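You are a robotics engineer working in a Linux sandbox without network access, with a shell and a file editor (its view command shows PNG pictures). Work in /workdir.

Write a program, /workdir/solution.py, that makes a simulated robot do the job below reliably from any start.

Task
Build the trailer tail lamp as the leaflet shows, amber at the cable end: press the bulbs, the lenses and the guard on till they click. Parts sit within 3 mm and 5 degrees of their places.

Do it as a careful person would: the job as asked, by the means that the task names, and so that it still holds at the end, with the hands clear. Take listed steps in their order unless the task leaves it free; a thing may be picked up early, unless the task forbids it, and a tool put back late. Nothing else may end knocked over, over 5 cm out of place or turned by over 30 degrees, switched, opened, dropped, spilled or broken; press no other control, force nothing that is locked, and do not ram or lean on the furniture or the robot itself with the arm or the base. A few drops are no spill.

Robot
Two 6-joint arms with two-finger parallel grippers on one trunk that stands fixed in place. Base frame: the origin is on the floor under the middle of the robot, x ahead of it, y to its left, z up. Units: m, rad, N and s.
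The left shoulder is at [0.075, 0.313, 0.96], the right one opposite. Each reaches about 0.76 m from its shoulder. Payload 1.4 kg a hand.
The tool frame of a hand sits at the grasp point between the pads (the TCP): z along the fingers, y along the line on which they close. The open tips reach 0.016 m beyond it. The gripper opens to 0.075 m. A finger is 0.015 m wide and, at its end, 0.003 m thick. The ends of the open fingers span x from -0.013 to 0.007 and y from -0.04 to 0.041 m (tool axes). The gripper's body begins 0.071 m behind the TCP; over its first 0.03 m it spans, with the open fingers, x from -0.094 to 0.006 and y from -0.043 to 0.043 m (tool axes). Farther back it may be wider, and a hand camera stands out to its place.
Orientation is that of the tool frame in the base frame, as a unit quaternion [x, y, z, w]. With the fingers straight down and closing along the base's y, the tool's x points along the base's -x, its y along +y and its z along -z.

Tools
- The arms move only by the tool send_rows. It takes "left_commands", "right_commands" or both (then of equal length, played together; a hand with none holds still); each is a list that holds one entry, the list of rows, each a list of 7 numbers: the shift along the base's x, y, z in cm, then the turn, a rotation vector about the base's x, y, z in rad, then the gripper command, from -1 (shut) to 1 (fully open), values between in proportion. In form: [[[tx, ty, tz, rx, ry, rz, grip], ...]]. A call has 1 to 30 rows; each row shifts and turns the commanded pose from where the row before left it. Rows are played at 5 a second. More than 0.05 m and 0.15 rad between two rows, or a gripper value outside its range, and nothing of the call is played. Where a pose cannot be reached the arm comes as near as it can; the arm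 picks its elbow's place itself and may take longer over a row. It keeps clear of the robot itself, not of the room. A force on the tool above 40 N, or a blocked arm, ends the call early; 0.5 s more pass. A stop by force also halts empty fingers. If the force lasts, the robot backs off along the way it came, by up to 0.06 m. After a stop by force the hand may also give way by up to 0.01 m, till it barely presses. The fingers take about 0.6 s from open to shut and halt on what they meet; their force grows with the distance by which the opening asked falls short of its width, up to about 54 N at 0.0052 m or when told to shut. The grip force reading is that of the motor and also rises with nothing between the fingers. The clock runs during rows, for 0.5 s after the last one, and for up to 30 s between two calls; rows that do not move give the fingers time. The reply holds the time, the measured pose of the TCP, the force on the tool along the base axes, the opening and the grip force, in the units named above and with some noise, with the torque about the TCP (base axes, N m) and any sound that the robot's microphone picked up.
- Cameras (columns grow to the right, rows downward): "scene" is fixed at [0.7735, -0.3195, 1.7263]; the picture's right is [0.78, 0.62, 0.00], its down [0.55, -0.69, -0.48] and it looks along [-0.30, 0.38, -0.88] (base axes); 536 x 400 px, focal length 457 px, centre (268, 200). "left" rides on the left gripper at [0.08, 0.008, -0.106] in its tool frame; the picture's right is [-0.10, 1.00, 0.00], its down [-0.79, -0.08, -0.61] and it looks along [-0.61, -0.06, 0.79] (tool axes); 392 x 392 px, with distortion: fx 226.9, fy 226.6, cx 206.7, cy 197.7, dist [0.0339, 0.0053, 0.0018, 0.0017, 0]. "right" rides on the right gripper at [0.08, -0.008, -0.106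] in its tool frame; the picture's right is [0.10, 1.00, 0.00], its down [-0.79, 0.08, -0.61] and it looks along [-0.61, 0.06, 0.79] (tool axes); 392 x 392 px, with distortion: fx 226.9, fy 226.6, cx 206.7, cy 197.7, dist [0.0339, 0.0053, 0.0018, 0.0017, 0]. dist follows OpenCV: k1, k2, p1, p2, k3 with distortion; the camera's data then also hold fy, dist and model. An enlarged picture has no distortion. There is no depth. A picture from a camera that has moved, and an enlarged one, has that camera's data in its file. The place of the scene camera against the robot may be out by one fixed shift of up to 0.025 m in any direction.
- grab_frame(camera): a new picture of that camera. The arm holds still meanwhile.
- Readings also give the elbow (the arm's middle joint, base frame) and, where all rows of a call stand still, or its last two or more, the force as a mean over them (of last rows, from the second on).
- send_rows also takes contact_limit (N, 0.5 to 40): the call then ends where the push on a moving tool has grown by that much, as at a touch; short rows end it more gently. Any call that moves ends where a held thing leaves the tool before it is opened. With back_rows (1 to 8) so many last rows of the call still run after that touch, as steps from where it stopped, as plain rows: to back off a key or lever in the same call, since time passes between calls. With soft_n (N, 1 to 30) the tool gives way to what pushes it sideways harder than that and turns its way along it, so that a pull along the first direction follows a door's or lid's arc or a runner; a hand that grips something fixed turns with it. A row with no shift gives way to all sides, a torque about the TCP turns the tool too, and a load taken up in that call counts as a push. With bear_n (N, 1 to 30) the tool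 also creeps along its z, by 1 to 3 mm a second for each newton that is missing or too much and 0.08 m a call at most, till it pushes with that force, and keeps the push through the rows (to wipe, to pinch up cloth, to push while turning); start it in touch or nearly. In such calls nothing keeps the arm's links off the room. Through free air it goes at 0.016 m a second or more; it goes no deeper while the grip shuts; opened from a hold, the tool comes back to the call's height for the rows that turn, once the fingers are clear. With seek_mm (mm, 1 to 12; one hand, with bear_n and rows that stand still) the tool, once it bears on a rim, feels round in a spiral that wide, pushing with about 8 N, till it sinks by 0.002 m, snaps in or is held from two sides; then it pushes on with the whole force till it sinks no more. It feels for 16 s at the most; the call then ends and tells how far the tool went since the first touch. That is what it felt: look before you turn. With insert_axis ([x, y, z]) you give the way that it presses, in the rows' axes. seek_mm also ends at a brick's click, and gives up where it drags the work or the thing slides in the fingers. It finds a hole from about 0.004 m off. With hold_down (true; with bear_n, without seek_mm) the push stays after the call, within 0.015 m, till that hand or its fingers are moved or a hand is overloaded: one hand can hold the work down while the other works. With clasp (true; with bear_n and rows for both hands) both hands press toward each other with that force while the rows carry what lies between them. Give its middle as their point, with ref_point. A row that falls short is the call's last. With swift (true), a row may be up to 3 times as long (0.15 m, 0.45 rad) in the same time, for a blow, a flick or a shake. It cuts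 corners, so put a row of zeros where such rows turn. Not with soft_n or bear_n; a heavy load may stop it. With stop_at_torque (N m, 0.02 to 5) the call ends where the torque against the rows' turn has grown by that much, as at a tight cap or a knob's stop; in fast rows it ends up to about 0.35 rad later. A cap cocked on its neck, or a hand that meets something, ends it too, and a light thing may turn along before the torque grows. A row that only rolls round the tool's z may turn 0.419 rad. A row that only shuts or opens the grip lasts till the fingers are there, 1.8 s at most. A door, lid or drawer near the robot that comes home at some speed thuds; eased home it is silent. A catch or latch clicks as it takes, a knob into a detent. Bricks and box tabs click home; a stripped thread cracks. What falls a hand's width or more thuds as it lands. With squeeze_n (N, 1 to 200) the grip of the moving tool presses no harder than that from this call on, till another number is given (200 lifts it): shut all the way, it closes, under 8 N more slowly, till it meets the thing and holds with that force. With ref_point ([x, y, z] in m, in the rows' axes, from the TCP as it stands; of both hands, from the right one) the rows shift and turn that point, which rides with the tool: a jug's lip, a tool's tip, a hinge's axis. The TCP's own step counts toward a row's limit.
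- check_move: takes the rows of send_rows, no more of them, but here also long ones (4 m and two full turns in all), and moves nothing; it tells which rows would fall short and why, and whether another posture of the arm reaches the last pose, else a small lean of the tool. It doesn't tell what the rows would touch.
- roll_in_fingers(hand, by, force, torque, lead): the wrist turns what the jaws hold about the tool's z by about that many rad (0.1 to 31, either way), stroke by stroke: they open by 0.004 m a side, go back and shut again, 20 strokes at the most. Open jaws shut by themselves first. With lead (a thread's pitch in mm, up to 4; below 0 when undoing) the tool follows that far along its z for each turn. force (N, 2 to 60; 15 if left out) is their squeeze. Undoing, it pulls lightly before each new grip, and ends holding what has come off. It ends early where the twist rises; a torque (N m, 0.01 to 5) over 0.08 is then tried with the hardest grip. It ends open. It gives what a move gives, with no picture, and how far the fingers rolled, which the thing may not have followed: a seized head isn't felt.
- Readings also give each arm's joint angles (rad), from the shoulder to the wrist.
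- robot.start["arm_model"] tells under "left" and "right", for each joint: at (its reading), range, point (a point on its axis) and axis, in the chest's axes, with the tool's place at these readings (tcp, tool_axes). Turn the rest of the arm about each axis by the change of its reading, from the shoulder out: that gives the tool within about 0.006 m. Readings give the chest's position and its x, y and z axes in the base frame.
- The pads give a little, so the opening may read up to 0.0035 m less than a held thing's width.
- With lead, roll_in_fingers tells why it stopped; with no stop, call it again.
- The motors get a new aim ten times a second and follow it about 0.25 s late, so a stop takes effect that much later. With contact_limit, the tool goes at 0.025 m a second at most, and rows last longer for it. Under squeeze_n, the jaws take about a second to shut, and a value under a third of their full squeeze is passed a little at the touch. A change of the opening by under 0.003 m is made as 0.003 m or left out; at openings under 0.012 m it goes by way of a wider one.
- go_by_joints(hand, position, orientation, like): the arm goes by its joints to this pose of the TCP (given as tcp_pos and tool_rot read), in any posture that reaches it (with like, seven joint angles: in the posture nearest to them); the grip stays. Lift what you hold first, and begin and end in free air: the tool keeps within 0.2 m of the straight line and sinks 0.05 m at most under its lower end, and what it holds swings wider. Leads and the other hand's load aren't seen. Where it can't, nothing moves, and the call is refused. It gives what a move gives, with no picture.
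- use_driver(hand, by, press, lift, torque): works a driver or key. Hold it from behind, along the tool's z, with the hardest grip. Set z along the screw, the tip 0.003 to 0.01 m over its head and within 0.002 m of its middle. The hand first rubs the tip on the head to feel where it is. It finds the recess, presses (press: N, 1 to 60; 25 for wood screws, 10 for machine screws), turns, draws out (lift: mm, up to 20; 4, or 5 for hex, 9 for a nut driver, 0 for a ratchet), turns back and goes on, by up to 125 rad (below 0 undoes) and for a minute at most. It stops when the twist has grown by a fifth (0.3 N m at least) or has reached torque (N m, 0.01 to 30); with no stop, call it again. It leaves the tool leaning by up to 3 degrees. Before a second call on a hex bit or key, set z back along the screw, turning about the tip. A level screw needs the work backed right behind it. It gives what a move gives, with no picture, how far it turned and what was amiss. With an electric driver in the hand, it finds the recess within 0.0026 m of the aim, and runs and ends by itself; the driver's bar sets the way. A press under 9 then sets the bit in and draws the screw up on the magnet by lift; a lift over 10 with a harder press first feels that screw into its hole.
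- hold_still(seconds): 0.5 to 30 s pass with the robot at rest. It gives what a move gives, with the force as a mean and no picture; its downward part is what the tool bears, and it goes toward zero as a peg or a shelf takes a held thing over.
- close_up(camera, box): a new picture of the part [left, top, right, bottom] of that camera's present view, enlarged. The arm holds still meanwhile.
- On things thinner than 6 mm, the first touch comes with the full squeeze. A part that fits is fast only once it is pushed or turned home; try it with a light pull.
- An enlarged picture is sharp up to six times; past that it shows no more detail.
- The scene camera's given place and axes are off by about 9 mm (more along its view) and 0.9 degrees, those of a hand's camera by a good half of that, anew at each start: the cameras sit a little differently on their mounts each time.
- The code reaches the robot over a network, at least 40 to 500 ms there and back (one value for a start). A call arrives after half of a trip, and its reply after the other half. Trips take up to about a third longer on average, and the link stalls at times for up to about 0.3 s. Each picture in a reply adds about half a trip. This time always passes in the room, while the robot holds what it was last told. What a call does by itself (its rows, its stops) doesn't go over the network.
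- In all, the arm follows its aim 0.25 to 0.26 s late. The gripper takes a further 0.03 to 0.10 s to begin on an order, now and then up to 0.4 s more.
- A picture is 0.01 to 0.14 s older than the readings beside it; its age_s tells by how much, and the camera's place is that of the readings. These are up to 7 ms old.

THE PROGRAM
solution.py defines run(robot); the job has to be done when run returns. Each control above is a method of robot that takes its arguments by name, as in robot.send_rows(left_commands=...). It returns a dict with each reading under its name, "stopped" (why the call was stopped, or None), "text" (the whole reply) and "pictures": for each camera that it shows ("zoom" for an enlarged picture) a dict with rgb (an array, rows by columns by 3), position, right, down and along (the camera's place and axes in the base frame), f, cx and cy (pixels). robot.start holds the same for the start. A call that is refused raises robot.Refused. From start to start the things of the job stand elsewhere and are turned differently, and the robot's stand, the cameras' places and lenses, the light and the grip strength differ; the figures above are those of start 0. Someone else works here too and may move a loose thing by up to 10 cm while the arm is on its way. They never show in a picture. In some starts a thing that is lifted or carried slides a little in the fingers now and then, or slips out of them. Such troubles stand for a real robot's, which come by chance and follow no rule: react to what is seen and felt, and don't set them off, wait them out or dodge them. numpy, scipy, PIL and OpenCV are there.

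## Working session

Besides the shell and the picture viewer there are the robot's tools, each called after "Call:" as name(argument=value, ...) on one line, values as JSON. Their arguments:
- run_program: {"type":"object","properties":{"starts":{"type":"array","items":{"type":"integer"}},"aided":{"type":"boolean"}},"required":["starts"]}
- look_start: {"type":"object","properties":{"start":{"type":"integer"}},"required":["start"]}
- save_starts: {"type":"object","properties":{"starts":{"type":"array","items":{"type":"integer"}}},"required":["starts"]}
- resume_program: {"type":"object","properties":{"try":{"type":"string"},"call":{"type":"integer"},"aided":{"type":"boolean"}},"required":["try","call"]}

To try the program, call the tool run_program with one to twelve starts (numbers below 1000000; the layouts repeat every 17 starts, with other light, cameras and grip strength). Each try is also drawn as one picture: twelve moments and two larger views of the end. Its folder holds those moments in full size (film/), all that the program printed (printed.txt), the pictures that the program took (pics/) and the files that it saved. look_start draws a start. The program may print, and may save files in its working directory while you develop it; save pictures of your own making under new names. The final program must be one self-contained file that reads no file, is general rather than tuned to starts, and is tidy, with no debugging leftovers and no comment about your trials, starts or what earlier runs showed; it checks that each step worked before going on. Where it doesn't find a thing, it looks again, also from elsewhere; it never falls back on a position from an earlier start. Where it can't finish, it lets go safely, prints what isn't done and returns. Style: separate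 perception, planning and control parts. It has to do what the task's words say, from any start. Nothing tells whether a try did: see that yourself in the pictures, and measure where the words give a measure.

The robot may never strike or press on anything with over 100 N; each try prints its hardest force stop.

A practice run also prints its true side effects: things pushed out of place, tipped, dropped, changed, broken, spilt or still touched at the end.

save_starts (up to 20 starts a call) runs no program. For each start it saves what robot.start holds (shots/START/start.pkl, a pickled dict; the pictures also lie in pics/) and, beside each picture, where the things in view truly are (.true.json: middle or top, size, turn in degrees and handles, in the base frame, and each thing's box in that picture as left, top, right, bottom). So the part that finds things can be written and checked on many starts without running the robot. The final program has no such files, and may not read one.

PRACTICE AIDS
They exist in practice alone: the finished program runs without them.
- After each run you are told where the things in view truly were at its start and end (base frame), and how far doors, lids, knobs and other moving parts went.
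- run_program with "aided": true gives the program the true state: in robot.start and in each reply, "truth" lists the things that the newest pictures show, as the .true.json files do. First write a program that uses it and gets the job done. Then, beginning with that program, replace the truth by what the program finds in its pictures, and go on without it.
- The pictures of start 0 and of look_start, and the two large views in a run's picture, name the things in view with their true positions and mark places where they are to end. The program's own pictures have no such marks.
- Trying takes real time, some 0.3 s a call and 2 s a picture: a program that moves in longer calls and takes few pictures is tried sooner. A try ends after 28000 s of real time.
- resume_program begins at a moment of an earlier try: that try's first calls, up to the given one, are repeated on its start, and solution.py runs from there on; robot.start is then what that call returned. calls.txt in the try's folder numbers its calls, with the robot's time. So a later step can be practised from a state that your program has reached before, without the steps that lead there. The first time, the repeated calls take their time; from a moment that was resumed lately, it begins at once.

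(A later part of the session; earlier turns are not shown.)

```bash
cd /workdir; cat src/p3d_bench.py src/p4a_room.py
```

```text
# ======================================================================================================
# Perception, 3: finding the things on the bench
# ======================================================================================================

# How many there are of each kind and colour; each kind is sought before those that it may hide.
STOCK = {(LEAFLET, ""): 1, (GUARD, ""): 1, (LENS, "amber"): 1, (LENS, "red"): 2, (LENS, "clear"): 1,
         (REFLECTOR, ""): 4, (BLOCK, ""): 1, (BULB, "amber"): 1, (BULB, "clear"): 3}
SEARCH_GRID = np.array([*itertools.product(np.arange(0.18, 0.83, 0.04), np.arange(-0.76, 0.77, 0.04), [BENCH_Z + 0.02])])


@dataclass(eq=False)
class Thing:
    shape: Shape
    pose: np.ndarray
    colour: str = ""
    quality: float = 0.0    # of the best fit so far
    detail: float = 0.0     # pixels per metre in the picture that gave its pose

    @property
    def middle(self):
        return apply(self.pose, self.shape.middle)

    @property
    def solids(self):
        return [solid.placed(self.pose) for solid in self.shape.solids]


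def paint_at(view, points):
    """The median logarithms of red, green and blue at these points."""
    pixels = np.clip(np.round(view.project(points)).astype(int), 0, view.size - 1)
    return np.median(np.log(view.rgb[pixels[:, 1], pixels[:, 0]] + 20.0), axis=0)


def colour_of(view, shape, m):
    if shape not in (LENS, BULB):
        return ""
    red, green, blue = paint_at(view, apply(m, shape.middle + 0.55 * shape.RADIUS * CORNERS))
    return "clear" if red - blue < 0.9 else "red" if green - blue < 0.35 * (red - blue) else "amber"


def find_housing(view, centre, radius):
    """The housing's best fit within radius of centre. Its blue cable tells which way round it lies."""
    def tried(m):
        fit = best_fit(view, HOUSING, m @ pose(rot_z(np.linspace(-0.06, 0.06, 5))), 0.015, [0.03, 0.03, 0.02, 0.05, 0.05, 0.1])
        cable = apply(fit.pose, HOUSING.CABLE)
        red, _, blue = paint_at(view, cable)
        fit.quality += 0.2 * (blue - red > 0.3 and view.shows(cable).all())
        return fit

    guesses = match_plan(view, HOUSING.plans[0], centre, radius, HOUSING.yaws, 5)
    fits = [tried(guess @ rest) for guess in guesses for rest in HOUSING.rests]
    if fits:
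        best = max(fits, key=lambda fit: fit.quality)
        fits += [tried(best.pose @ pose(at=(x - HOUSING.WELLS[1], 0, 0))) for x in HOUSING.WELLS[:3]]
    return max((fit for fit in fits if fit.quality > HOUSING.least_quality), key=lambda fit: fit.quality, default=None)


def at_rest(shape, m):
    """The nearest pose in which a shape can lie still on the bench, unless it lies on something else."""
    rest = min(itertools.chain(shape.rests, *shape.falls), key=lambda rest: abs(rest[2, 2] - m[2, 2]))
    if m[2, 3] > BENCH_Z + rest[2, 3] + 0.012:
        return m
    axis = unit(m[:3, 2] * (1, 1, 0)) * np.hypot(*rest[:2, 2]) + UP * rest[2, 2]
    return pose(turn_between(m[:3, 2], axis) @ m[:3, :3], (*m[:2, 3], BENCH_Z + rest[2, 3]))


class Bench:
    """What is known of the things on the bench."""

    def __init__(self):
        self.housing = None
        self.loose = []     # also the leaflet and the block
        self.fitted = []    # parts on the housing, each with its pose in the housing's frame
        self.lost = []      # parts that are no longer where they were last known to be
        self.phantoms = []  # finds that a closer look did not bear out
        self.ground = []    # points at which things have been seen to lie
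        self.looks = np.zeros(len(SEARCH_GRID))     # how well each place has been searched
        self.searches = 0   # since the last loss; the more there were, the likelier it is that the part has fallen over

    def stock(self, shape, colour=None):
        return [thing for thing in self.loose if thing.shape is shape and colour in (None, thing.colour)]

    def wanted(self, shape, colour):
        return STOCK.get((shape, colour), 0) - sum((p.shape, p.colour) == (shape, colour) for p, _ in self.fitted)

    def missing(self):
        return [kind for kind in STOCK if len(self.stock(*kind)) < self.wanted(*kind)]

    def things(self, but=()):
        return [thing for thing in [self.housing, *self.loose, *(part for part, _ in self.fitted)] if thing not in but]

    def solids(self, but=()):
        return [solid for thing in self.things(but) for solid in thing.solids]

    def move_housing(self, m):
        self.housing = Thing(HOUSING, on_bench(*m[:2, 3], heading(m[:3, 0])))
        for part, seat in self.fitted:
            part.pose = self.housing.pose @ seat

    def lose(self, part):
        """Notes that a part is not where it was thought to be. The block is sought anew along with a bulb."""
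        if part in self.loose:
            self.phantoms.append(part)
        self.loose = [thing for thing in self.loose if thing is not part and (thing.shape, part.shape) != (BLOCK, BULB)]
        self.lost.append(part)
        self.looks[:] = self.searches = 0

    def search(self, view, centre, radius, robot_solids):
        """Takes in what a view shows, within radius of centre, of the kinds that are missing."""
        for shape in dict.fromkeys(shape for shape, _ in self.missing()):
            if shape is BULB and not self.stock(BLOCK):
                continue
            solids = robot_solids + self.solids(but=self.stock(shape))
            for plan in shape.plans:
                for guess in match_plan(view, plan, centre, radius, shape.yaws, shape.guesses, solids):
                    finds = [self.try_guess(view, shape, starts, solids, odds)
                             for starts, odds in self.rests_at(view, shape, guess, plan.height)]
                    self.take_in(view, max(finds, key=lambda find: find.quality))
        seen = (np.linalg.norm(SEARCH_GRID - centre, axis=1) < radius) & view.shows(SEARCH_GRID, self.solids())
        for offset in rot_z(circle(4)) @ (0.03, 0, 0):
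            seen &= view.shows(SEARCH_GRID + offset, robot_solids, border=10)
        self.looks += seen * np.minimum(1, view.detail(SEARCH_GRID) / 900) ** 2
        self.searches += 1

    def rests_at(self, view, shape, guess, height):
        """The ways in which a shape may lie where its plan was matched: stacks of poses, each with its odds."""
        def under_sight(rests):
            poses = guess @ np.array(rests)
            middles = apply(poses, shape.middle)
            return shifted(poses, view.at_height(view.project(guess[:3, 3] + UP * height), middles[:, 2:]) - middles)

        if len(shape.yaws) > 1:
            return [(guess @ pose(rot_z(np.linspace(-0.02, 0.02, 9) / shape.size)), 1)]
        poses = under_sight(shape.rests)
        if shape is BULB:
            x, y, _ = apply(inverse(self.stock(BLOCK)[0].pose), poses[0, :3, 3])
            poses = poses[:1] if np.hypot(np.subtract(Block.HOLES, x), y).min() < 0.009 else poses[1:]
        falls = shape.falls if any(part.shape is shape for part in self.lost) else ()
        return [(poses, 1), *((under_sight(way), min(0.92, 0.76 + 0.04 * self.searches)) for way in falls)]

    def try_guess(self, view, shape, starts, solids, odds):
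        fit = best_fit(view, shape, starts, 0.01 + 0.08 * shape.size, [0.02, 0.02, shape.height_doubt, 0.02, 0.02, 0.3], solids)
        found = Thing(shape, at_rest(shape, fit.pose), colour_of(view, shape, fit.pose), fit.quality * odds)
        found.detail = view.detail(found.middle)
        if any(other.shape is shape and other.pose[:3, 2] @ found.pose[:3, 2] > 0.8
               and np.linalg.norm(other.middle - found.middle) < 0.5 * shape.size for other in self.phantoms):
            found.quality *= 0.8
        if shape.size < 0.05 and any(solid.holds(found.middle, 0.3 * shape.size) for solid in solids):
            found.quality *= 0.6
        return found

    def take_in(self, view, found):
        """Adds a find that is good enough, unless a better one of the same thing or enough of its kind are known."""
        shape, sight = found.shape, unit(found.middle - view.eye)
        if found.quality < shape.least_quality:
            return
        for known in self.stock(shape):
            if np.linalg.norm(np.cross(known.middle - found.middle, sight)) < 0.7 * shape.size:
                if found.detail * found.quality ** 2 > known.detail * known.quality ** 2:
                    self.loose[self.loose.index(known)] = found
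                return
        self.loose.append(found)
        self.ground.append(found.pose[:2, 3])
        rivals = self.stock(shape, found.colour)
        if len(rivals) > self.wanted(shape, found.colour):
            self.loose.remove(min(rivals, key=lambda thing: thing.quality))


# ======================================================================================================
# Planning, 1: room for the hand
# ======================================================================================================

TALLEST_PART = 0.062
RISE = 0.055    # the hand comes and goes straight up and down by this much, and looks from there


class Relief:
    """The height of whatever stands on the bench, on a grid."""
    STEP, CORNER, CELLS = 0.002, np.array([0.0, -1.0]), np.array([550, 1000])

    def __init__(self, solids):
        self.maps = {0: np.full(self.CELLS[::-1], BENCH_Z, np.float32)}
        for solid in solids:
            cells = self.cells(solid.points)
            low, high = cells.min(0), cells.max(0) + 1
            covered = cv2.fillConvexPoly(np.zeros((high - low)[::-1], np.uint8), cv2.convexHull(cells - low), 1)
            rows, columns = np.nonzero(covered)
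            places = (np.c_[columns, rows] + low) * self.STEP + self.CORNER
            roof = solid.planes[solid.planes[:, 2] > 0.05]
            top = (-(places @ roof[:, :2].T + roof[:, 3]) / roof[:, 2]).min(1)
            np.maximum.at(self.maps[0], (rows + low[1], columns + low[0]), top)

    def cells(self, points):
        return np.clip((points[..., :2] - self.CORNER) / self.STEP + 0.5, 0, self.CELLS - 1).astype(np.int32)

    def headroom(self, points, margin):
        """How far the lowest of each set of points is above all that stands within margin of it."""
        steps = round(margin / self.STEP)
        if steps not in self.maps:
            square = cv2.dilate(self.maps[0], np.ones((3, 3), np.uint8), iterations=(steps + 1) // 2)
            self.maps[steps] = cv2.dilate(square, cv2.getStructuringElement(cv2.MORPH_CROSS, (3, 3)), iterations=steps // 2)
        cells = self.cells(points)
        return (points[..., 2] - self.maps[steps][cells[..., 1], cells[..., 0]]).min(-1)


def finger_points(width, depths):
    """Points on the edges of both fingers, in the tool frame, for each of a stack of openings."""
    z, back, thick = FINGER[::-1].T
    half = np.asarray(width)[..., None, None] / 2
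    edges = np.array([(x, side * y, depth, side) for depth in depths for side in (-1, 1)
                      for x in np.linspace(np.interp(depth, z, back), FINGER_FRONT, 3)
                      for y in (-0.005 if depth > 0 else 0, np.interp(depth, z, thick))])
    return edges[:, :3] + half * edges[:, 3:] * (0, 1, 0)


def finger_ends(tcp, width):
    return apply(tcp, finger_points(width, (0.016, 0.008, 0, -0.01, -0.02, -0.03)))


BODY_POINTS = np.array([*itertools.product(np.linspace(-0.098, 0.007, 5), np.linspace(-0.047, 0.047, 4), [-0.064]),
                        *PALM.points, (0.03, 0, -0.116), (0.055, 0, -0.116),
                        *((x, y, z) for x, z in ((0.091, -0.1), (0.107, -0.12), (0.087, -0.135)) for y in (-0.021, 0, 0.021))])


def hand_body(tcp, width):
    return np.concatenate([apply(tcp, BODY_POINTS), apply(tcp, finger_points(width, (-0.041, -0.054)))], -2)


def arm_headroom(relief, model, q, margin):
    """The headroom of the forearm and of the wrist's motors, taken as balls."""
    joints, axes, _ = skeleton(model.side, q + model.offsets(q))
    balls = np.stack([joints[..., 2:4, :].mean(-2), joints[..., 3, :], joints[..., 4, :],
                      joints[..., 4, :] - 0.07 * axes[..., 4, :]], -2)
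    return relief.headroom(apply(model.foot, balls), 0.044 + margin) - 0.048


def trunk_room(model, q, width):
    """How much more than needed the hand is off the robot's trunk: as the robot reckons it, and truly."""
    rooms = []
    for tcp, needed in ((forward(model.side, q), 0.026), (forward(model.side, q + model.offsets(q)), 0.01)):
        points = np.concatenate([hand_body(tcp, width), apply(tcp, finger_points(width, (0.016, -0.01)))], -2)
        rooms += [solid.distance(points).min(-1) - needed for solid in TRUNK]
    return np.min(rooms, axis=0)


def lifted(model, tcp, height):
    """The pose this high on the way up from a working pose. Close to the trunk, that way bends away from it."""
    slant = np.interp((inverse(model.foot) @ tcp)[..., 0, 3], (0.205, 0.23), (0.8, 0))
    return shifted(tcp, np.multiply.outer(height, UP) + np.multiply.outer(slant * np.maximum(0, height - 0.012), (1, 0, 0)))


def working_cost(relief, model, tcp, width):
    """How awkward each of a stack of working poses is; infinite if the hand does not fit or reach."""
    midway = lifted(model, tcp, 0.025)
    q, raised = model.joints(tcp), model.joints(lifted(model, tcp, RISE))
    room = np.minimum(joint_room(q), joint_room(raised) + 0.02)
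    swerve = np.abs((midway - tcp)[:, 0, 3] * tcp[:, 0, 1])
    cost = np.where((room > 0.04) & (swerve < 0.006), 2 * np.maximum(0, 1 - room / 0.35) ** 2 + 200 * swerve, np.inf)
    left = np.nonzero(cost < np.inf)[0]
    ends, body = finger_ends(tcp[left], width[left]), hand_body(tcp[left], width[left])
    tightness, clear = np.full(len(left), np.inf), np.arange(len(left))
    for margin, price in ((0.002, 2.5), (0.004, 1.0), (0.006, 0.4), (0.01, 0.0)):
        clear = clear[(relief.headroom(ends[clear], margin) > 0.002) & (relief.headroom(body[clear], 2 * margin) > 1.5 * margin)]
        tightness[clear] = price
    cost[left] += tightness
    left = left[tightness < np.inf]
    room = np.min([*(trunk_room(model, each, width[left]) for each in (q[left], model.joints(midway[left]), raised[left])),
                   arm_headroom(relief, model, q[left], 0.012) - 0.005], axis=0)
    fits = (room > 0) & (relief.headroom(finger_ends(midway[left], width[left]), 0.002) > 0.002)
    cost[left] += np.where(fits, np.maximum(0, 1 - room / 0.015), np.inf)
    return cost


def travel_room(relief, model, q, width, load, margin=0.02):
    """The headroom at each of a stack of postures: over the relief, and also over any part that it may lack."""
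    tcp = model.tcp(q)
    points = np.concatenate([hand_body(tcp, width), apply(tcp, np.r_[finger_points(width, (0.016, -0.01)), load])], -2)
    room = np.minimum(relief.headroom(points, margin), arm_headroom(relief, model, q, margin))
    return room, np.minimum(room, points[..., 2].min(-1) - BENCH_Z - TALLEST_PART)


def joint_distance(a, b):
    return np.abs((a - b) * (1.6, 1.4, 1.2, 1, 1, 0.8)).max(-1)


def ladder(model, q, width):
    """Postures that lead away from q: straight up as far as that goes, then drawn in. Also how many are straight."""
    raised = model.joints(lifted(model, model.tcp(q), np.arange(0.02, 0.15, 0.02)))
    fine = (joint_room(raised) > 0.015) & (trunk_room(model, np.nan_to_num(raised), width) > 0)
    rungs = np.r_[[q], raised[np.cumprod(fine) > 0]]
    drawn_in = np.r_[q[0], PARKED[model.side][1:]]
    return np.r_[rungs, np.linspace(rungs[-1], drawn_in, 4)[1:]], len(rungs)


def route(relief, model, start, goal, width, load):
    """Joint waypoints from start to goal that keep well above the relief; None if there are none.

    load: the points of what is held, in the tool frame.
    """
    def price(a, b):
        q = np.moveaxis(np.linspace(*np.broadcast_arrays(a, b), 20), 0, -2)
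        room, safe_room = np.min(travel_room(relief, model, q, width, load), axis=-1)
        tightest = np.minimum(room, trunk_room(model, q, width).min(-1))
        return joint_distance(a, b) + 150 * np.maximum(0, 0.025 - safe_room) + 2000 * np.maximum(0, -tightest)

    ladders = []
    for end in (start, goal):
        rungs, straight = ladder(model, end, width)
        steps = np.r_[joint_distance(rungs[:straight - 1], rungs[1:straight]), price(rungs[straight - 1:-1], rungs[straight:])]
        ladders.append((rungs, np.r_[0, np.cumsum(steps)]))
    (up, up_price), (down, down_price) = ladders
    total = up_price[:, None] + price(up[:, None], down[None]) + down_price
    i, j = np.unravel_index(total.argmin(), total.shape)
    return [*up[1:i + 1], *down[j::-1]] if total[i, j] < 25 else None


def viewpoints(relief, model, point, distances):
    """Postures from which the hand's camera has a point in the free part of its picture."""
    rots = hand_rot(circle(24)[:, None], np.linspace(-0.4, 0.8, 7)).reshape(-1, 3, 3)
    eyes = point - np.multiply.outer(distances, turned(rots @ model.mount[:3, :3], unit(np.array([0, -0.35, 1]))))
    q = model.joints(pose(rots, eyes - turned(rots, model.mount[:3, 3]))).reshape(-1, 6)
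    q = q[joint_room(q) > 0.1]
    return q[(travel_room(relief, model, q, FULL_OPENING, NO_LOAD, 0.04)[1] > 0.04) & (trunk_room(model, q, FULL_OPENING) > 0.015)]


def clearness(camera, points, solids):
    """How well a hand's camera sees each point, from 0 to 1. The hand itself fills the lower part of its picture."""
    x, y, z = apply(inverse(camera), points).T
    inside = np.clip(np.min([0.75 * z - np.abs(x), 0.78 * z + y, -0.08 * z - y], axis=0) / 0.03, 0, 1)
    for solid in solids:
        inside[solid.hides(points, camera[:3, 3])] = 0
    return inside * np.minimum(1, 0.36 * (camera[2, 3] - points[:, 2]) / (x * x + y * y + z * z)) ** 2
```

```bash
cd /workdir; cat src/p4b_planner.py
```

```text
# ======================================================================================================
# Planning, 2: how each part is held, and how it gets to its seat
# ======================================================================================================

@dataclass(frozen=True, eq=False)
class Hold:
    tcp: np.ndarray     # in the part's frame
    width: float        # of the part between the pads
    opening: float      # of the jaws, as they come and go
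    cost: float = 0.0


def hold(span, height, tilt, along, depth, cost=0.0, lean=np.eye(3)):
    """The hold in which the part's axis, at this height, lies at (along, 0, depth) in the tool frame."""
    tcp = pose(lean @ hand_rot(0, np.radians(tilt)), UP * height) @ pose(at=(-along, 0, -depth))
    return Hold(tcp, *span, cost + min(0.6, 0.2 * ((tilt - 15) / 30) ** 2))


def tip_middle(tilt):
    """Where across the pads to take a thing, so that a leaning hand's lower corner does not reach far below it."""
    return np.interp(tilt, (-30, 0, 30), (-0.007, -0.002, 0.002))


def presses(top, lean=np.eye(3)):
    return [hold((0, 0), top, tilt, 0.005 if tilt < 10 else 0.0065, 0.016, 0.015 * tilt, lean) for tilt in (8, 18, 30, 42)]


def around_cap(globe_hold, slack):
    """A hold on a bulb's globe, widened and centred so that the fingers also pass by its cap."""
    cap = np.concatenate([ring(np.interp(z, *np.transpose(Bulb.CAP)[::-1]), z, 16)[:, :3]
                          for z in np.linspace(Bulb.FOOT, Bulb.NECK, 12)])
    x, y, z = apply(inverse(globe_hold.tcp), cap).T
    beside = (z < FINGER[0, 0]) & (x < FINGER_FRONT) & (x > np.interp(-z, -FINGER[:, 0], FINGER[:, 1]))
    low, high = y[beside].min(initial=-Bulb.RADIUS), y[beside].max(initial=Bulb.RADIUS)
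    return Hold(globe_hold.tcp @ pose(at=(0, (low + high) / 2, 0)), high - low, high - low + slack,
                globe_hold.cost + min(1.5, 150 * (high - low - 2 * Bulb.RADIUS)))


def bulb_holds():
    """Holds on the globe. The steep ones take a lying bulb at one lean of the hand and stand it up at the other."""
    holds = [hold((0.024, 0.034), 0, tilt, -0.004 if tilt > 0 else 0, 0.011, 0.03 * abs(skew), rot_x(np.radians(skew)))
             for tilt in (-35, -31, -27, -12, 0, 15, 30, 45, 50, 55, 62) for skew in (-22, -11, 0, 11, 22)]
    return [each for each in holds if around_cap(each, 0).width < 0.028]


def lying_bulb_holds():
    """Holds for a bulb that lies in a tight place: askew or from end to end, at the pads' edge, with little slack."""
    for tilt, along in itertools.product((-30, -20, -10, 5, 25, 45), (-0.008, -0.003, 0.003)):
        sine, cosine = np.sin(np.radians(tilt)), np.cos(np.radians(tilt))
        depth = FINGER[0, 0] - (0.0085 - max((FINGER_FRONT - along) * sine, (FINGER[0, 1] - along) * sine)) / cosine
        for azimuth, (slack, price) in itertools.product(circle(32), ((0.01, 0), (0.006, 0.8))) if depth < 0.0135 else ():
            cost = price + 0.5 * (along != -0.003) + 1.7 * abs(np.sin(azimuth))
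            yield around_cap(hold((0, 0), 0, tilt, along, depth, cost, rot_y(Bulb.LEAN) @ rot_z(azimuth)), slack)


ACROSS = rot_z(np.pi / 2)
TILTS = (-35, -28, -20, -10, 0, 12, 22, 32, 42, 50, 56)
SIDEWAYS = (-150, -135, -120, -90, -65, 65, 90, 120, 135, 150, 180)
# The guard is taken by its middle crossbar, with the fingers midway between its rails.
GUARD_HOLDS = ((-10, -0.0066, 0.0105), (0, -0.006, 0.0095), (10, -0.004, 0.011), (20, -0.0024, 0.012),
               (30, -0.001, 0.012), (40, 0.001, 0.0115), (50, 0.0033, 0.01), (58, 0.0045, 0.0078))
# A lens at the end of the arm's reach is taken by the very tips, short of its middle.
FAR_LENS_HOLDS = [hold((0.054, 0.07), *place) for place in (
    (0.036, 59, -0.004, 0.008, 0.5), (0.041, 61, -0.005, 0.01, 1), (0.0475, 64, -0.0065, 0.013, 2),
    (0.0475, 64, -0.008, 0.0165, 3), (0.0475, 64, -0.0095, 0.02, 4), (0.0475, 64, -0.011, 0.023, 5))]


@dataclass(frozen=True, eq=False)
class Method:
    """How a kind of part is fitted. Heights are those of its origin in the housing's frame."""
    seat: float
    release: float      # where it is let go
    entry: float        # where it is lined up, just clear of its seat's rim
    squeeze: float
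    holds: list
    spare_holds: list   # only good for laying it down elsewhere
    presses: list       # the shut fingers on its top
    turns: np.ndarray   # about its own axis, that make no difference


METHODS = {
    REFLECTOR: Method(0.018, 0.029, 0.039, 20, [hold((0.046, 0.059), 0.017, tilt, tip_middle(tilt), 0.01) for tilt in TILTS],
                      [hold((0.046, 0.059), 0.011, tilt, -0.002, 0.01) for tilt in SIDEWAYS], [], circle(72)),
    BULB: Method(0.046, 0.054, 0.065, 15, bulb_holds(), list(lying_bulb_holds()), presses(Bulb.RADIUS), circle(72)),
    LENS: Method(0.022, 0.025, 0.045, 25,
                 [hold((0.056, 0.07), 0.026, tilt, tip_middle(tilt) / 2, 0.007) for tilt in TILTS] + FAR_LENS_HOLDS[:1],
                 [hold((0.056, 0.07), 0.02, tilt, -0.002, 0.007) for tilt in SIDEWAYS] + FAR_LENS_HOLDS[1:],
                 presses(Lens.HEIGHT), circle(72)),
    GUARD: Method(0.018, 0.02, 0.038, 40, [hold((0.006, 0.024), 0.057, *place, lean=ACROSS) for place in GUARD_HOLDS],
                  [], presses(Guard.HEIGHT, ACROSS), circle(2))}


@dataclass
class Move:
    """A way for one arm to meet a part: the part's pose, turned about its own axis to suit, and the hold."""
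    cost: float
    side: str
    part: np.ndarray
    hold: Hold

    @property
    def tcp(self):
        return self.part @ self.hold.tcp


def cheapest(moves):
    return min((move for move in moves if move.cost < np.inf), key=lambda move: move.cost, default=None)


class Planner:
    RELAY = 2.5     # the cost of setting a part down and taking it anew

    def __init__(self, bench, models):
        self.bench, self.models = bench, models
        self.failures = []      # hand poses that did not work

    def relief(self, but=()):
        return Relief(self.bench.solids(but) + ([] if self.bench.stock(LEAFLET) else self.leaflet_room()))

    def behind_housing(self):
        """The housing's frame, turned so that y runs away from the robot."""
        housing = self.bench.housing.pose
        return housing @ pose(rot_z(0 if housing[:2, 1] @ housing[:2, 3] > 0 else np.pi))

    def leaflet_room(self):
        """The places behind the housing in which the leaflet may stand, for as long as it has not been seen."""
        places = self.behind_housing() @ pose(at=[(x, y, 0) for x in (-0.2, 0, 0.2) for y in (0.15, 0.25)])
        seen = np.reshape([thing.middle for thing in self.bench.loose], (-1, 3))
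        return [LEAFLET.solids[0].placed(m) for m in places if (LEAFLET.solids[0].distance(apply(inverse(m), seen)) > 0.04).all()]

    def options(self, side, relief, method, holds, poses):
        """For each pose of a part (all lying alike) and each hold: the least cost, and the part's pose turned to suit."""
        turns = pose(rot_z(method.turns))
        grips = turns @ np.array([each.tcp for each in holds])[:, None]
        widths = np.array([each.opening for each in holds])
        first = poses[0] @ grips
        lowest = apply(first, finger_points(widths[:, None], (0.016,)))[..., 2].min(-1)
        h, t = np.nonzero((lowest > BENCH_Z + 0.002) & (first[..., 2, 2] < -0.3) & (np.abs(first[..., 2, 1]) < 0.45))
        table = np.full((len(poses), *grips.shape[:2]), np.inf)
        for row, m in zip(table, poses):
            tcp = m @ grips[h, t]
            row[h, t] = working_cost(relief, self.models[side], tcp, widths[h]) + 2 * np.abs(tcp[:, 2, 1])
            for failed_side, failed in self.failures:
                distance, angle = gap(tcp, failed)
                row[h, t] += (failed_side == side) * (distance < 0.04) * np.maximum(0, 1.2 - 2 * angle)
        unready = 0.0 if self.models[side].ready else 0.6
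        return table.min(2) + unready, poses[:, None] @ turns[table.argmin(2)]

    def transfers(self, relief, method, poses, seat):
        """For each arm, pose of the part and hold: the cost of taking it and putting it straight on its seat."""
        costs = {}
        for side in SIDES:
            put = self.options(side, relief, method, method.holds, seat[None])[0][0]
            useful = np.nonzero(put < np.inf)[0]
            costs[side] = np.full((len(poses), len(put)), np.inf)
            if len(useful):
                holds = [method.holds[k] for k in useful]
                costs[side][:, useful] = (self.options(side, relief, method, holds, poses)[0]
                                          + put[useful] + [each.cost for each in holds])
        return costs

    def free_spots(self, relief, count=14):
        """Free places among the things, spread evenly, from the one nearest to the housing on."""
        centre = self.bench.housing.pose[:3, 3]
        hull = ConvexHull([centre[:2], *self.bench.ground], qhull_options="QJ").equations
        points = centre + np.array([*itertools.product(*[np.arange(-0.45, 0.45, 0.02)] * 2, [0.0])])
        points = points[((points[:, :2] @ hull[:, :2].T + hull[:, 2]).max(1) < -0.01)
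                        & (relief.headroom(points[:, None], 0.06) > -0.001)]
        away = np.linalg.norm(points - centre, axis=1)
        spots = []
        while len(points) and len(spots) < count:
            spots.append(points[away.argmin()])
            apart = np.linalg.norm(points - spots[-1], axis=1) > 0.08
            points, away = points[apart], away[apart]
        return spots

    def relays(self, relief, part, seat):
        """Ways to lay a part down, as stacks of poses that lie alike, each with the cost of going on to its seat."""
        method, spots = METHODS[part.shape], self.free_spots(relief)
        if part.shape is BULB:
            ways = [BULB.rests[1::2]]
        else:
            ways = [part.shape.rests] + ([part.shape.falls[1][::3]] if part.pose[2, 2] < -0.5 else [])
        for rests in ways if spots and part.shape is not GUARD else []:
            poses = (pose(at=spots)[:, None] @ np.array(rests)).reshape(-1, 4, 4)
            onward = np.min([costs.min(1) for costs in self.transfers(relief, method, poses, seat).values()], axis=0)
            onward += self.RELAY + 2 * gap(poses, seat)[0]
            if (onward < np.inf).any():
                yield poses[onward < np.inf], onward[onward < np.inf]

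    def fetch(self, parts, seat):
        """The part that is easiest to bring to a seat, and the move that takes it; None if there is none."""
        method, choices = METHODS[parts[0].shape], []
        reliefs = [self.relief(but=[part]) for part in parts]
        for part, relief in zip(parts, reliefs):
            for side, costs in self.transfers(relief, method, part.pose[None], seat).items():
                choices.append((costs.min(), part, relief, side, method.holds[costs.argmin()]))
        if min(choice[0] for choice in choices) > self.RELAY + 2:
            relays = list(self.relays(self.relief(), parts[0], seat))
            for (part, relief), side in itertools.product(zip(parts, reliefs), SIDES):
                holds = method.holds + method.spare_holds
                take = self.options(side, relief, method, holds, part.pose[None])[0][0] + [each.cost for each in holds]
                easiest = [k for k in np.argsort(take)[:8] if take[k] < np.inf]
                holds = [holds[k] for k in easiest]
                for poses, onward in relays if holds else []:
                    costs = (self.options(side, relief, method, holds, poses)[0] + onward[:, None]).min(0) + take[easiest]
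                    choices.append((costs.min(), part, relief, side, holds[costs.argmin()]))
        cost, part, relief, side, chosen = min(choices, key=lambda choice: choice[0])
        if cost == np.inf:
            return None
        turned_part = self.options(side, relief, method, [chosen], part.pose[None])[1][0, 0]
        return part, Move(cost, side, turned_part, chosen)

    def put(self, side, part, held, seat):
        """The move that puts a held part on its seat."""
        method = METHODS[part.shape]
        costs, poses = self.options(side, self.relief(), method, [held], seat[None])
        return Move(costs[0, 0], side, poses[0, 0], held)

    def lay_down(self, side, part, held, seat):
        """The move that lays a held part where it is best taken anew; None if there is none."""
        method, relief, moves = METHODS[part.shape], self.relief(), []
        for poses, onward in self.relays(relief, part, seat):
            costs, turned_poses = self.options(side, relief, method, [held], poses)
            costs = costs[:, 0] + onward
            moves.append(Move(costs.min(), side, turned_poses[costs.argmin(), 0], held))
        return cheapest(moves)

    def set_aside(self, side, part, held):
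        """The move that lets a held part go just over the bench, as nearly at rest as the hold allows; None if there is none."""
        relief, points = self.relief(), part.shape.points
        poses = pose(hand_rot(circle(36)[:, None], np.radians(TILTS)).reshape(-1, 3, 3) @ held.tcp[:3, :3].T)
        lowest = apply(poses, points)[..., 2].min(1)
        drop = np.maximum(0, lowest + 0.003 - finger_ends(poses @ held.tcp, held.opening)[..., 2].min(1))
        lean = np.abs(np.arccos(np.clip(poses[:, 2, 2], -1, 1)) - np.arccos(part.shape.rests[-1][2, 2]))
        moves = []
        for spot in [part.pose[:3, 3], *self.free_spots(relief)]:
            placed = shifted(poses, (*spot[:2], BENCH_Z) + np.outer(drop - lowest, UP))
            costs = working_cost(relief, self.models[side], placed @ held.tcp, np.full(len(poses), held.opening))
            for margin, price in ((0.004, np.inf), (0.012, 2), (0.03, 2)):
                costs[relief.headroom(apply(placed, points), margin) < -0.001] += price
            costs += 10 * lean + 300 * drop
            moves.append(Move(costs.min(), side, placed[costs.argmin()], held))
        return cheapest(moves)

    def press(self, part):
        """The move that sets shut fingers on a part's top; None if there is none."""
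        method, relief, moves = METHODS[part.shape], self.relief(but=[part]), []
        for side in SIDES:
            costs, poses = self.options(side, relief, method, method.presses, part.pose[None])
            moves += [Move(cost + each.cost, side, m, each) for cost, m, each in zip(costs[0], poses[0], method.presses)]
        return cheapest(moves)

    def chances(self, shapes):
        """How likely it is that a missing thing of one of these shapes is at each point of the search grid."""
        bench, chances = self.bench, 0
        for shape in shapes:
            hints, spread = [thing.middle for thing in bench.lost if thing.shape is shape], 0.07
            if not hints and shape in (LEAFLET, GUARD, BLOCK, BULB):
                hints = [apply(self.behind_housing(), (0, {LEAFLET: 0.25, GUARD: 0.11}.get(shape, -0.11), 0))]
                spread = 0.1
            elif not hints:
                hints, spread = [thing.middle for thing in [bench.housing, *bench.stock(shape)]], 0.13
            prior = np.exp(-np.linalg.norm(SEARCH_GRID[:, None] - hints, axis=2).min(1) / spread)
            chances = chances + prior / prior.sum()
        free = Relief(bench.solids(but=bench.stock(GUARD))).headroom(SEARCH_GRID[:, None], 0.01) > -0.03
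        return chances * free * 0.1 ** bench.looks

    def viewpoint(self, points, weights, sides=SIDES, used=()):
        """The arm and the posture that see most of some weighted points, unlike the camera places already used.

        Also the middle of what is looked at. None if there is no such posture.
        """
        near = np.linalg.norm(points[:, None] - points, axis=2) < 0.11
        near = near[(near @ weights).argmax()]
        middle, relief, choices = np.average(points[near], 0, weights[near]), self.relief(), []
        for side in sides:
            model = self.models[side]
            for q in viewpoints(relief, model, middle, np.array([0.26, 0.32, 0.38, 0.45])):
                camera = model.camera(q)
                worth = weights @ clearness(camera, points, [solid.placed(model.foot) for solid in TRUNK[:1]])
                worth *= 0.5 ** sum(np.linalg.norm(camera[:3, 3] - eye) < 0.1 for eye in used)
                choices.append((worth * (1 if model.ready else 0.6), side, q))
        return (*max(choices, key=lambda choice: choice[0])[1:], middle) if choices else None

    def sighting_postures(self, side, start, count):
        """Postures, as unlike as can be, from which the housing is seen; in the order of a short tour from start."""
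        relief, model = self.relief(), self.models[side]
        points = apply(self.bench.housing.pose, [(x, 0, 0.03) for x in (-0.07, 0, 0.07)])
        pool = np.concatenate([viewpoints(relief, model, point, np.array([0.2, 0.24, 0.28])) for point in points])
        chosen = [start]
        for _ in range(min(count, len(pool))):
            apart = np.linalg.norm((pool[:, None] - chosen) * (1.5, 1.2, 1, 1, 1, 0.7), axis=2).min(1)
            chosen.append(pool[apart.argmax()])
        tour = [chosen.pop(0)]
        while chosen:
            tour.append(chosen.pop(np.linalg.norm(np.array(chosen) - tour[-1], axis=1).argmin()))
        return tour[1:]
```

```bash
cd /workdir; cat src/p5a_arm.py src/p5b_scout.py
```

```text
# ======================================================================================================
# Control, 1: one arm
# ======================================================================================================

class Setback(Exception):
    """A step did not work; it may be tried again."""


@dataclass
class Load:
    part: Thing
    hold: Hold          # as the planner takes it to be
    tcp: np.ndarray     # in the part's frame, as last seen
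    firm: bool          # whether the hold is good enough to fit the part


def mosaic(robot, camera, count):
    """A camera's whole view, put together from count x count enlarged parts."""
    size = np.array(robot.start["pictures"][camera]["rgb"].shape[1::-1])
    tile = size / count + 2
    corners = [np.array(cell) / (count - 1) * (size - tile) for cell in itertools.product(range(count), repeat=2)]
    boxes = [[int(round(v)) for v in (*corner, *corner + tile)] for corner in corners]
    return stitch([robot.close_up(camera=camera, box=box)["pictures"]["zoom"] for box in boxes])


class Arm:
    """Moves one arm to true poses, closing the loop on its readings, and takes its pictures."""
    # The joints come to rest where expected only if each has just moved one way, against its friction and its play.
    RUN_UP = 0.026      # the way down that does this for the joints that bear the weight
    SWAY = np.array([0.02, 0, 0, 0, 0.03, 0.03])     # the turns that do it for the others
    STIFFNESS = np.array([80, 80, 80, 15, 10, 10])  # of the joints, in N m per rad
    HARDEST_PUSH = 35.0

    def __init__(self, robot, side):
        self.robot, self.side = robot, side
        self.lag = np.zeros(6)      # how far the joints stay short of their command on the way down
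        self.load, self.grip, self.clicks = None, 1.0, 0
        self.read(robot.start)
        self.command = forward(side, self.q)
        self.model = ArmModel(side, inverse(self.command) @ given_pose(robot.start["pictures"][side]))

    def read(self, reply):
        """Takes in a reply's readings; the joint angles are refined by the finer reading of the TCP."""
        azimuth, shoulder, _, elbow, pitch, yaw, roll = reply[self.side + "_joint angles"]
        mirror = -1 if self.side == "left" else 1
        q = np.array([mirror * azimuth, shoulder, elbow, pitch, -mirror * (np.pi / 2 - yaw), mirror * roll])
        points, axes, tcp = skeleton(self.side, q)
        jacobian = np.r_[np.cross(axes, tcp[:3, 3] - points).T / 0.0001, axes.T / 0.0008, np.eye(6) / 0.0007]
        turn = Rotation.from_quat(reply[self.side + "_tool_rot"]).as_matrix() @ tcp[:3, :3].T
        error = np.r_[(reply[self.side + "_tcp_pos"] - tcp[:3, 3]) / 0.0001, rot_log(turn) / 0.0008, np.zeros(6)]
        self.q, self.width = q + np.linalg.lstsq(jacobian, error, rcond=None)[0], reply[self.side + "_width"]
        self.force = np.array(reply[self.side + "_contact_force"])
        self.clicks += any(word in str(reply.get("heard")) for word in ("snap", "click"))

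    @property
    def tcp(self):
        return self.model.tcp(self.q)

    @property
    def load_points(self):
        return apply(inverse(self.load.tcp), self.load.part.shape.points) if self.load else NO_LOAD

    def send(self, poses, **options):
        """Plays commanded poses, given in the frame of the readings."""
        rows, last = [], self.command
        for m in poses:
            shift, turn = m[:3, 3] - last[:3, 3], rot_log(m[:3, :3] @ last[:3, :3].T)
            parts = int(max(np.linalg.norm(shift) / 0.045, np.linalg.norm(turn) / 0.14)) + 1
            row = [float(v) for v in (*shift * 100 / parts, *turn / parts, self.grip)]
            rows += [(row, blend(last, m, (k + 1) / parts)) for k in range(parts)]
            last = m
        for first in range(0, len(rows), 30):
            batch = rows[first:first + 30]
            reply = self.robot.send_rows(**{self.side + "_commands": [[row for row, _ in batch]]}, **options)
            self.read(reply)
            if reply["stopped"] or "out of reach" in reply["text"]:
                self.command = forward(self.side, self.q)
                raise Setback(f"the {self.side} arm was stopped: {reply['stopped'] or 'out of reach'}")
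            self.command = batch[-1][1]

    def drive(self, postures):
        """Goes through postures, a row for each, and gives the arm time to come to rest."""
        if not np.isfinite(postures).all():
            raise Setback(f"the {self.side} arm does not reach that far")
        poses = forward(self.side, np.clip(postures, JOINT_LOW + 0.002, JOINT_HIGH - 0.002))
        self.send([*poses, *[poses[-1]] * 3])

    def follow(self, waypoints):
        """Goes through joint waypoints, easing in and out."""
        corners = np.array([self.q, *waypoints])
        lengths = np.r_[0, np.cumsum(joint_distance(corners[1:], corners[:-1]) + 1e-6)]
        t = np.linspace(0, 1, int(lengths[-1] / 0.1) + 3)[1:]
        marks = lengths[-1] * (0.5 * t + 0.25 * (1 - np.cos(np.pi * t)))
        path = np.array([np.interp(marks, lengths, joint) for joint in corners.T]).T
        self.drive(np.r_[path + np.outer(1 - t, self.lag) + np.outer(t, self.SWAY),
                         corners[-1] + np.outer((1, 0.7, 0.4, 0.15, 0), self.SWAY)])
        self.lag = np.clip(corners[-1] - self.q, -0.06, 0.06)

    def glide(self, tcp, *heights, step=0.004):
        """Goes from height to height on the way up from a working pose."""
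        marks = [np.linspace(a, b, int(abs(b - a) / step) + 2)[1:] for a, b in zip(heights, heights[1:])]
        self.drive(self.model.joints(lifted(self.model, tcp, np.concatenate([heights[:1], *marks]))) + self.lag)

    def miss(self, tcp, points):
        """How far points that ride with the hand are from where they would be at this pose: sideways, and above."""
        errors = apply(self.tcp, points) - apply(tcp, points)
        return np.hypot(*errors.T[:2]).max(), errors[:, 2].mean()

    def settle(self, tcp, height, points, tolerance):
        """Comes down to a height above a working pose, again and again, till the points are in their places."""
        goal = lifted(self.model, tcp, height)
        way = self.model.joints(lifted(self.model, tcp, height + self.RUN_UP * np.r_[0.5, 1, np.linspace(1, 0, 8)]))
        sway = np.where(way[1] - way[-1] < -0.005, -self.SWAY, self.SWAY)
        way += np.outer((0.5, 1, 1, 0.75, 0.5, 0.25, 0, 0, 0, 0), sway)
        for attempt, gain in enumerate((1.0, 0.7, 0.6, 0.5, 0.5, 0.5, 0.5, 0.5, 0.5, 0.5)):
            self.drive(way + self.lag)
            sideways, above = self.miss(goal, points)
            if max(sideways, abs(above) / 3) < tolerance * max(1, attempt / 3):
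                return
            self.lag = np.clip(self.lag - gain * (self.q - way[-1]), -0.1, 0.1)
        raise Setback(f"the {self.side} hand does not come to rest where it should")

    def lower(self, tcp, start, end, points):
        """Goes down from one height to another, and on till the points are truly there or something bears them."""
        self.glide(tcp, start, end, step=0.003)
        depth = end
        for _ in range(3):
            above = self.miss(tcp, points)[1] - end
            if above < 0.001 or depth < end - 0.008:
                break
            self.glide(tcp, depth, depth - min(above, 0.005), step=0.002)
            depth -= min(above, 0.005)
        return self.miss(lifted(self.model, tcp, end), points)

    def push(self, tcp, point):
        """Pushes straight down with a point that rides with the hand, ever harder till there is a click; then eases off.

        A command that just went deeper would also push sideways, so each joint is given its share of the force.
        """
        start, clicks, force = backward(self.side, self.command), self.clicks, np.zeros(3)
        joints, axes, read = skeleton(self.side, self.q)
        shares = np.cross(axes, apply(read, point) - joints) / self.STIFFNESS[:, None]
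        while self.clicks == clicks and np.linalg.norm(self.force) < self.HARDEST_PUSH and force[2] > -40:
            drift = apply(self.tcp, point) - apply(tcp, point)
            if drift[2] < -0.012 or np.hypot(*drift[:2]) > 0.007:
                break
            force -= np.r_[np.clip(400 * drift[:2], -1, 1), 2.5]
            self.drive([start + shares @ force])
        self.drive(start + np.outer(np.linspace(1, 0, 6), shares @ force))

    def relax(self):
        """Takes the command back to where the arm is."""
        self.drive([self.q + self.lag])

    def open(self, width):
        self.grip = float(np.clip(2 * width / FULL_OPENING - 1, -1, 1))
        self.send([self.command])

    def shut(self, squeeze):
        self.grip = -1.0
        self.send([self.command], squeeze_n=squeeze)

    def as_view(self, picture):
        blinds = [solid.placed(inverse(self.model.mount)) for solid in hand_solids(self.width)]
        return View(picture, self.model, self.q, blinds)

    def view(self):
        return self.as_view(self.robot.grab_frame(camera=self.side)["pictures"][self.side])

    def fine_view(self):
        return self.as_view(mosaic(self.robot, self.side, 2))

    def close_view(self, centre, radius):
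        """An enlarged picture that holds a ball about centre."""
        whole = self.as_view(self.robot.start["pictures"][self.side])
        half = np.clip(radius * whole.scale(centre), whole.size[1] / 12, whole.size[1] / 2)
        middle = np.clip(whole.project(centre), half, whole.size - half)
        box = [int(round(v)) for v in (*middle - half, *middle + half)]
        return self.as_view(self.robot.close_up(camera=self.side, box=box)["pictures"]["zoom"])


# ======================================================================================================
# Control, 2: getting about, and looking
# ======================================================================================================

class Scout:
    """Takes one arm at a time about the bench, and keeps track of what stands where."""
    MOST_LOOKS = 14

    def __init__(self, robot):
        self.robot, self.bench = robot, Bench()
        self.arms = {side: Arm(robot, side) for side in SIDES}
        self.planner = Planner(self.bench, {side: arm.model for side, arm in self.arms.items()})
        self.lookouts = []      # the places from which the bench has been searched

    def travel(self, arm, goal):
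        """Takes an arm to a posture, with the other one parked."""
        for other in self.arms.values():
            if other is not arm:
                self.park(other)
        self.move(arm, goal)

    def park(self, arm):
        if joint_distance(arm.q, PARKED[arm.side]) > 0.15:
            self.move(arm, PARKED[arm.side])

    def move(self, arm, goal):
        waypoints = [goal]
        if self.bench.housing:
            waypoints = route(self.planner.relief(), arm.model, arm.q, goal, arm.width, arm.load_points)
        if waypoints is None:
            raise Setback(f"there is no free way for the {arm.side} arm")
        arm.follow(waypoints)

    def robot_solids(self, but=None):
        foot = (but or self.arms["left"]).model.foot
        return [solid.placed(foot) for solid in TRUNK] + [solid for arm in self.arms.values() if arm is not but
                                                          for solid in arm_solids(arm.model, arm.q)]

    def survey(self):
        """Finds the housing, and whatever else the scene camera shows."""
        for arm in self.arms.values():
            self.park(arm)
        view = View(mosaic(self.robot, "scene", 3))
        fit = find_housing(view, (0.45, 0), 0.55)
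        if fit is None:
            return self.sweep_for_housing()
        self.bench.move_housing(fit.pose)
        view.locate(self.bench.housing.pose @ inverse(fit.pose) @ view.pose)
        self.bench.search(view, self.bench.housing.middle, 0.62, self.robot_solids())

    def sweep_for_housing(self):
        """Looks for the housing with each hand in turn, high above the bench."""
        for azimuth, arm in itertools.product((0.0, -0.6, 0.6), self.arms.values()):
            self.travel(arm, np.r_[azimuth, PARKED[arm.side][1:]])
            fit = find_housing(arm.fine_view(), ARM_FOOT[arm.side] + rot_z(azimuth) @ (0.4, 0, 0), 0.35)
            if fit:
                return self.bench.move_housing(fit.pose)
        raise Setback("the housing was not found")

    def overlook_housing(self, arm):
        """Finds the housing anew, from high above it: the view and the fit."""
        housing, used = self.bench.housing, []
        points = apply(housing.pose, [(x, 0, 0.02) for x in np.linspace(-0.2, 0.16, 7)])
        for _ in range(3):
            choice = self.planner.viewpoint(points, np.array([1, 1, 1, 2, 1, 1, 1]), [arm.side], used)
            if choice:
                self.travel(arm, choice[1])
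                view = arm.fine_view()
                fit = find_housing(view, housing.middle, 0.2)
                if fit:
                    return view, fit
                used.append(view.eye)
        raise Setback(f"the {arm.side} hand does not see the housing")

    def calibrate(self, arm):
        """Learns where an arm's hand and camera truly are, from pictures of the housing."""
        model, bench = arm.model, self.bench
        others = [other.model for other in self.arms.values() if other is not arm]
        model.forget()
        model.share_trunk(others[0])
        view, fit = self.overlook_housing(arm)
        if gap(fit.pose, bench.housing.pose)[0] > 0.07:
            bench.move_housing(fit.pose)
        housing = bench.housing.pose
        model.learn(view.q, housing, view.from_world @ fit.pose, fit.covariance)
        for q in self.planner.sighting_postures(arm.side, arm.q, 10):
            self.travel(arm, q)
            view = arm.view()
            fit = best_fit(view, HOUSING, housing @ pose(rot_z(np.linspace(-0.08, 0.08, 5))), 0.03,
                           [0.02] * 3 + [0.08] * 3, bench.solids(but=[bench.housing]))
            if fit.support > 0.5:
                model.learn(view.q, housing, view.from_world @ fit.pose, fit.covariance)
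        if model.agreeing() < 7:
            raise Setback(f"the {arm.side} hand's pictures of the housing disagree")
        model.ready = True
        if not others[0].ready:
            others[0].share_trunk(model)

    def hunt(self, shapes):
        """Looks about with the hands' cameras till nothing of these shapes is missing, or there is no more hope."""
        for count in range(self.MOST_LOOKS):
            missing = [shape for shape, _ in self.bench.missing() if shape in shapes and (shape is not LEAFLET or count < 3)]
            if not missing:
                break
            chances = self.planner.chances(dict.fromkeys(missing))
            choice = self.planner.viewpoint(SEARCH_GRID, chances, used=self.lookouts[-8:])
            if choice:
                side, q, middle = choice
                arm = self.arms[side]
                if not arm.model.ready:
                    self.calibrate(arm)
                self.travel(arm, q)
                view = arm.fine_view()
                self.bench.search(view, middle, 0.35, self.robot_solids(but=arm))
                self.lookouts.append(view.eye)
            self.bench.looks += 0.2 * (chances > 0.5 * chances.max())

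    def look_at_housing(self, arm):
        """The housing's pose as this hand sees it from where it is; None if it had to go and find it anew."""
        bench = self.bench
        solids = bench.solids(but=[bench.housing])
        if arm.load:
            solids += Thing(arm.load.part.shape, arm.tcp @ inverse(arm.load.tcp)).solids
        fit = best_fit(arm.view(), HOUSING, [bench.housing.pose], 0.012, [0.005] * 3 + [0.02] * 3, solids)
        found = fit.support > 0.45
        bench.move_housing(fit.pose if found else self.overlook_housing(arm)[1].pose)
        return fit.pose if found else None

    def look_at(self, arm, part, reach=0.018, spread=(0.008, 0.008, 0.0025, 0.01, 0.01, 0.1)):
        """A part's pose and colour as this hand sees them, near where it is known to be; None if it is not there."""
        view = arm.close_view(part.middle, 1.2 * part.shape.size + reach)
        swing = 0.08 if part.shape is GUARD else 0.6 * np.hypot(*part.pose[:2, 2])
        starts = pose(rot_z(np.unique(np.linspace(-swing, swing, 7))) @ part.pose[:3, :3], part.pose[:3, 3])
        fit = best_fit(view, part.shape, starts, reach, spread, self.bench.solids(but=[part]), 0.0007)
        if fit.quality < 0.55 and fit.support < 0.6:
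            return None
        return Thing(part.shape, fit.pose, colour_of(view, part.shape, fit.pose))

    def look_in_hand(self, arm):
        """Measures how the load sits between the fingers."""
        load, tcp = arm.load, arm.tcp
        shape, expected = load.part.shape, inverse(load.tcp)
        view = arm.close_view(apply(tcp @ expected, shape.middle), 1.2 * shape.size + 0.008)
        starts = tcp @ pose(rot_y(np.linspace(-0.3, 0.3, 5))) @ expected
        fit = best_fit(view, shape, starts, 0.008, [0.003] * 3 + [0.06] * 3, self.bench.solids(), 0.0007)
        if fit.support > 0.5:
            load.tcp = inverse(fit.pose) @ tcp
        if np.greater(gap(load.tcp, load.hold.tcp), (0.005, 0.15)).any():
            load.hold = Hold(load.tcp, load.hold.width, load.hold.opening)
```

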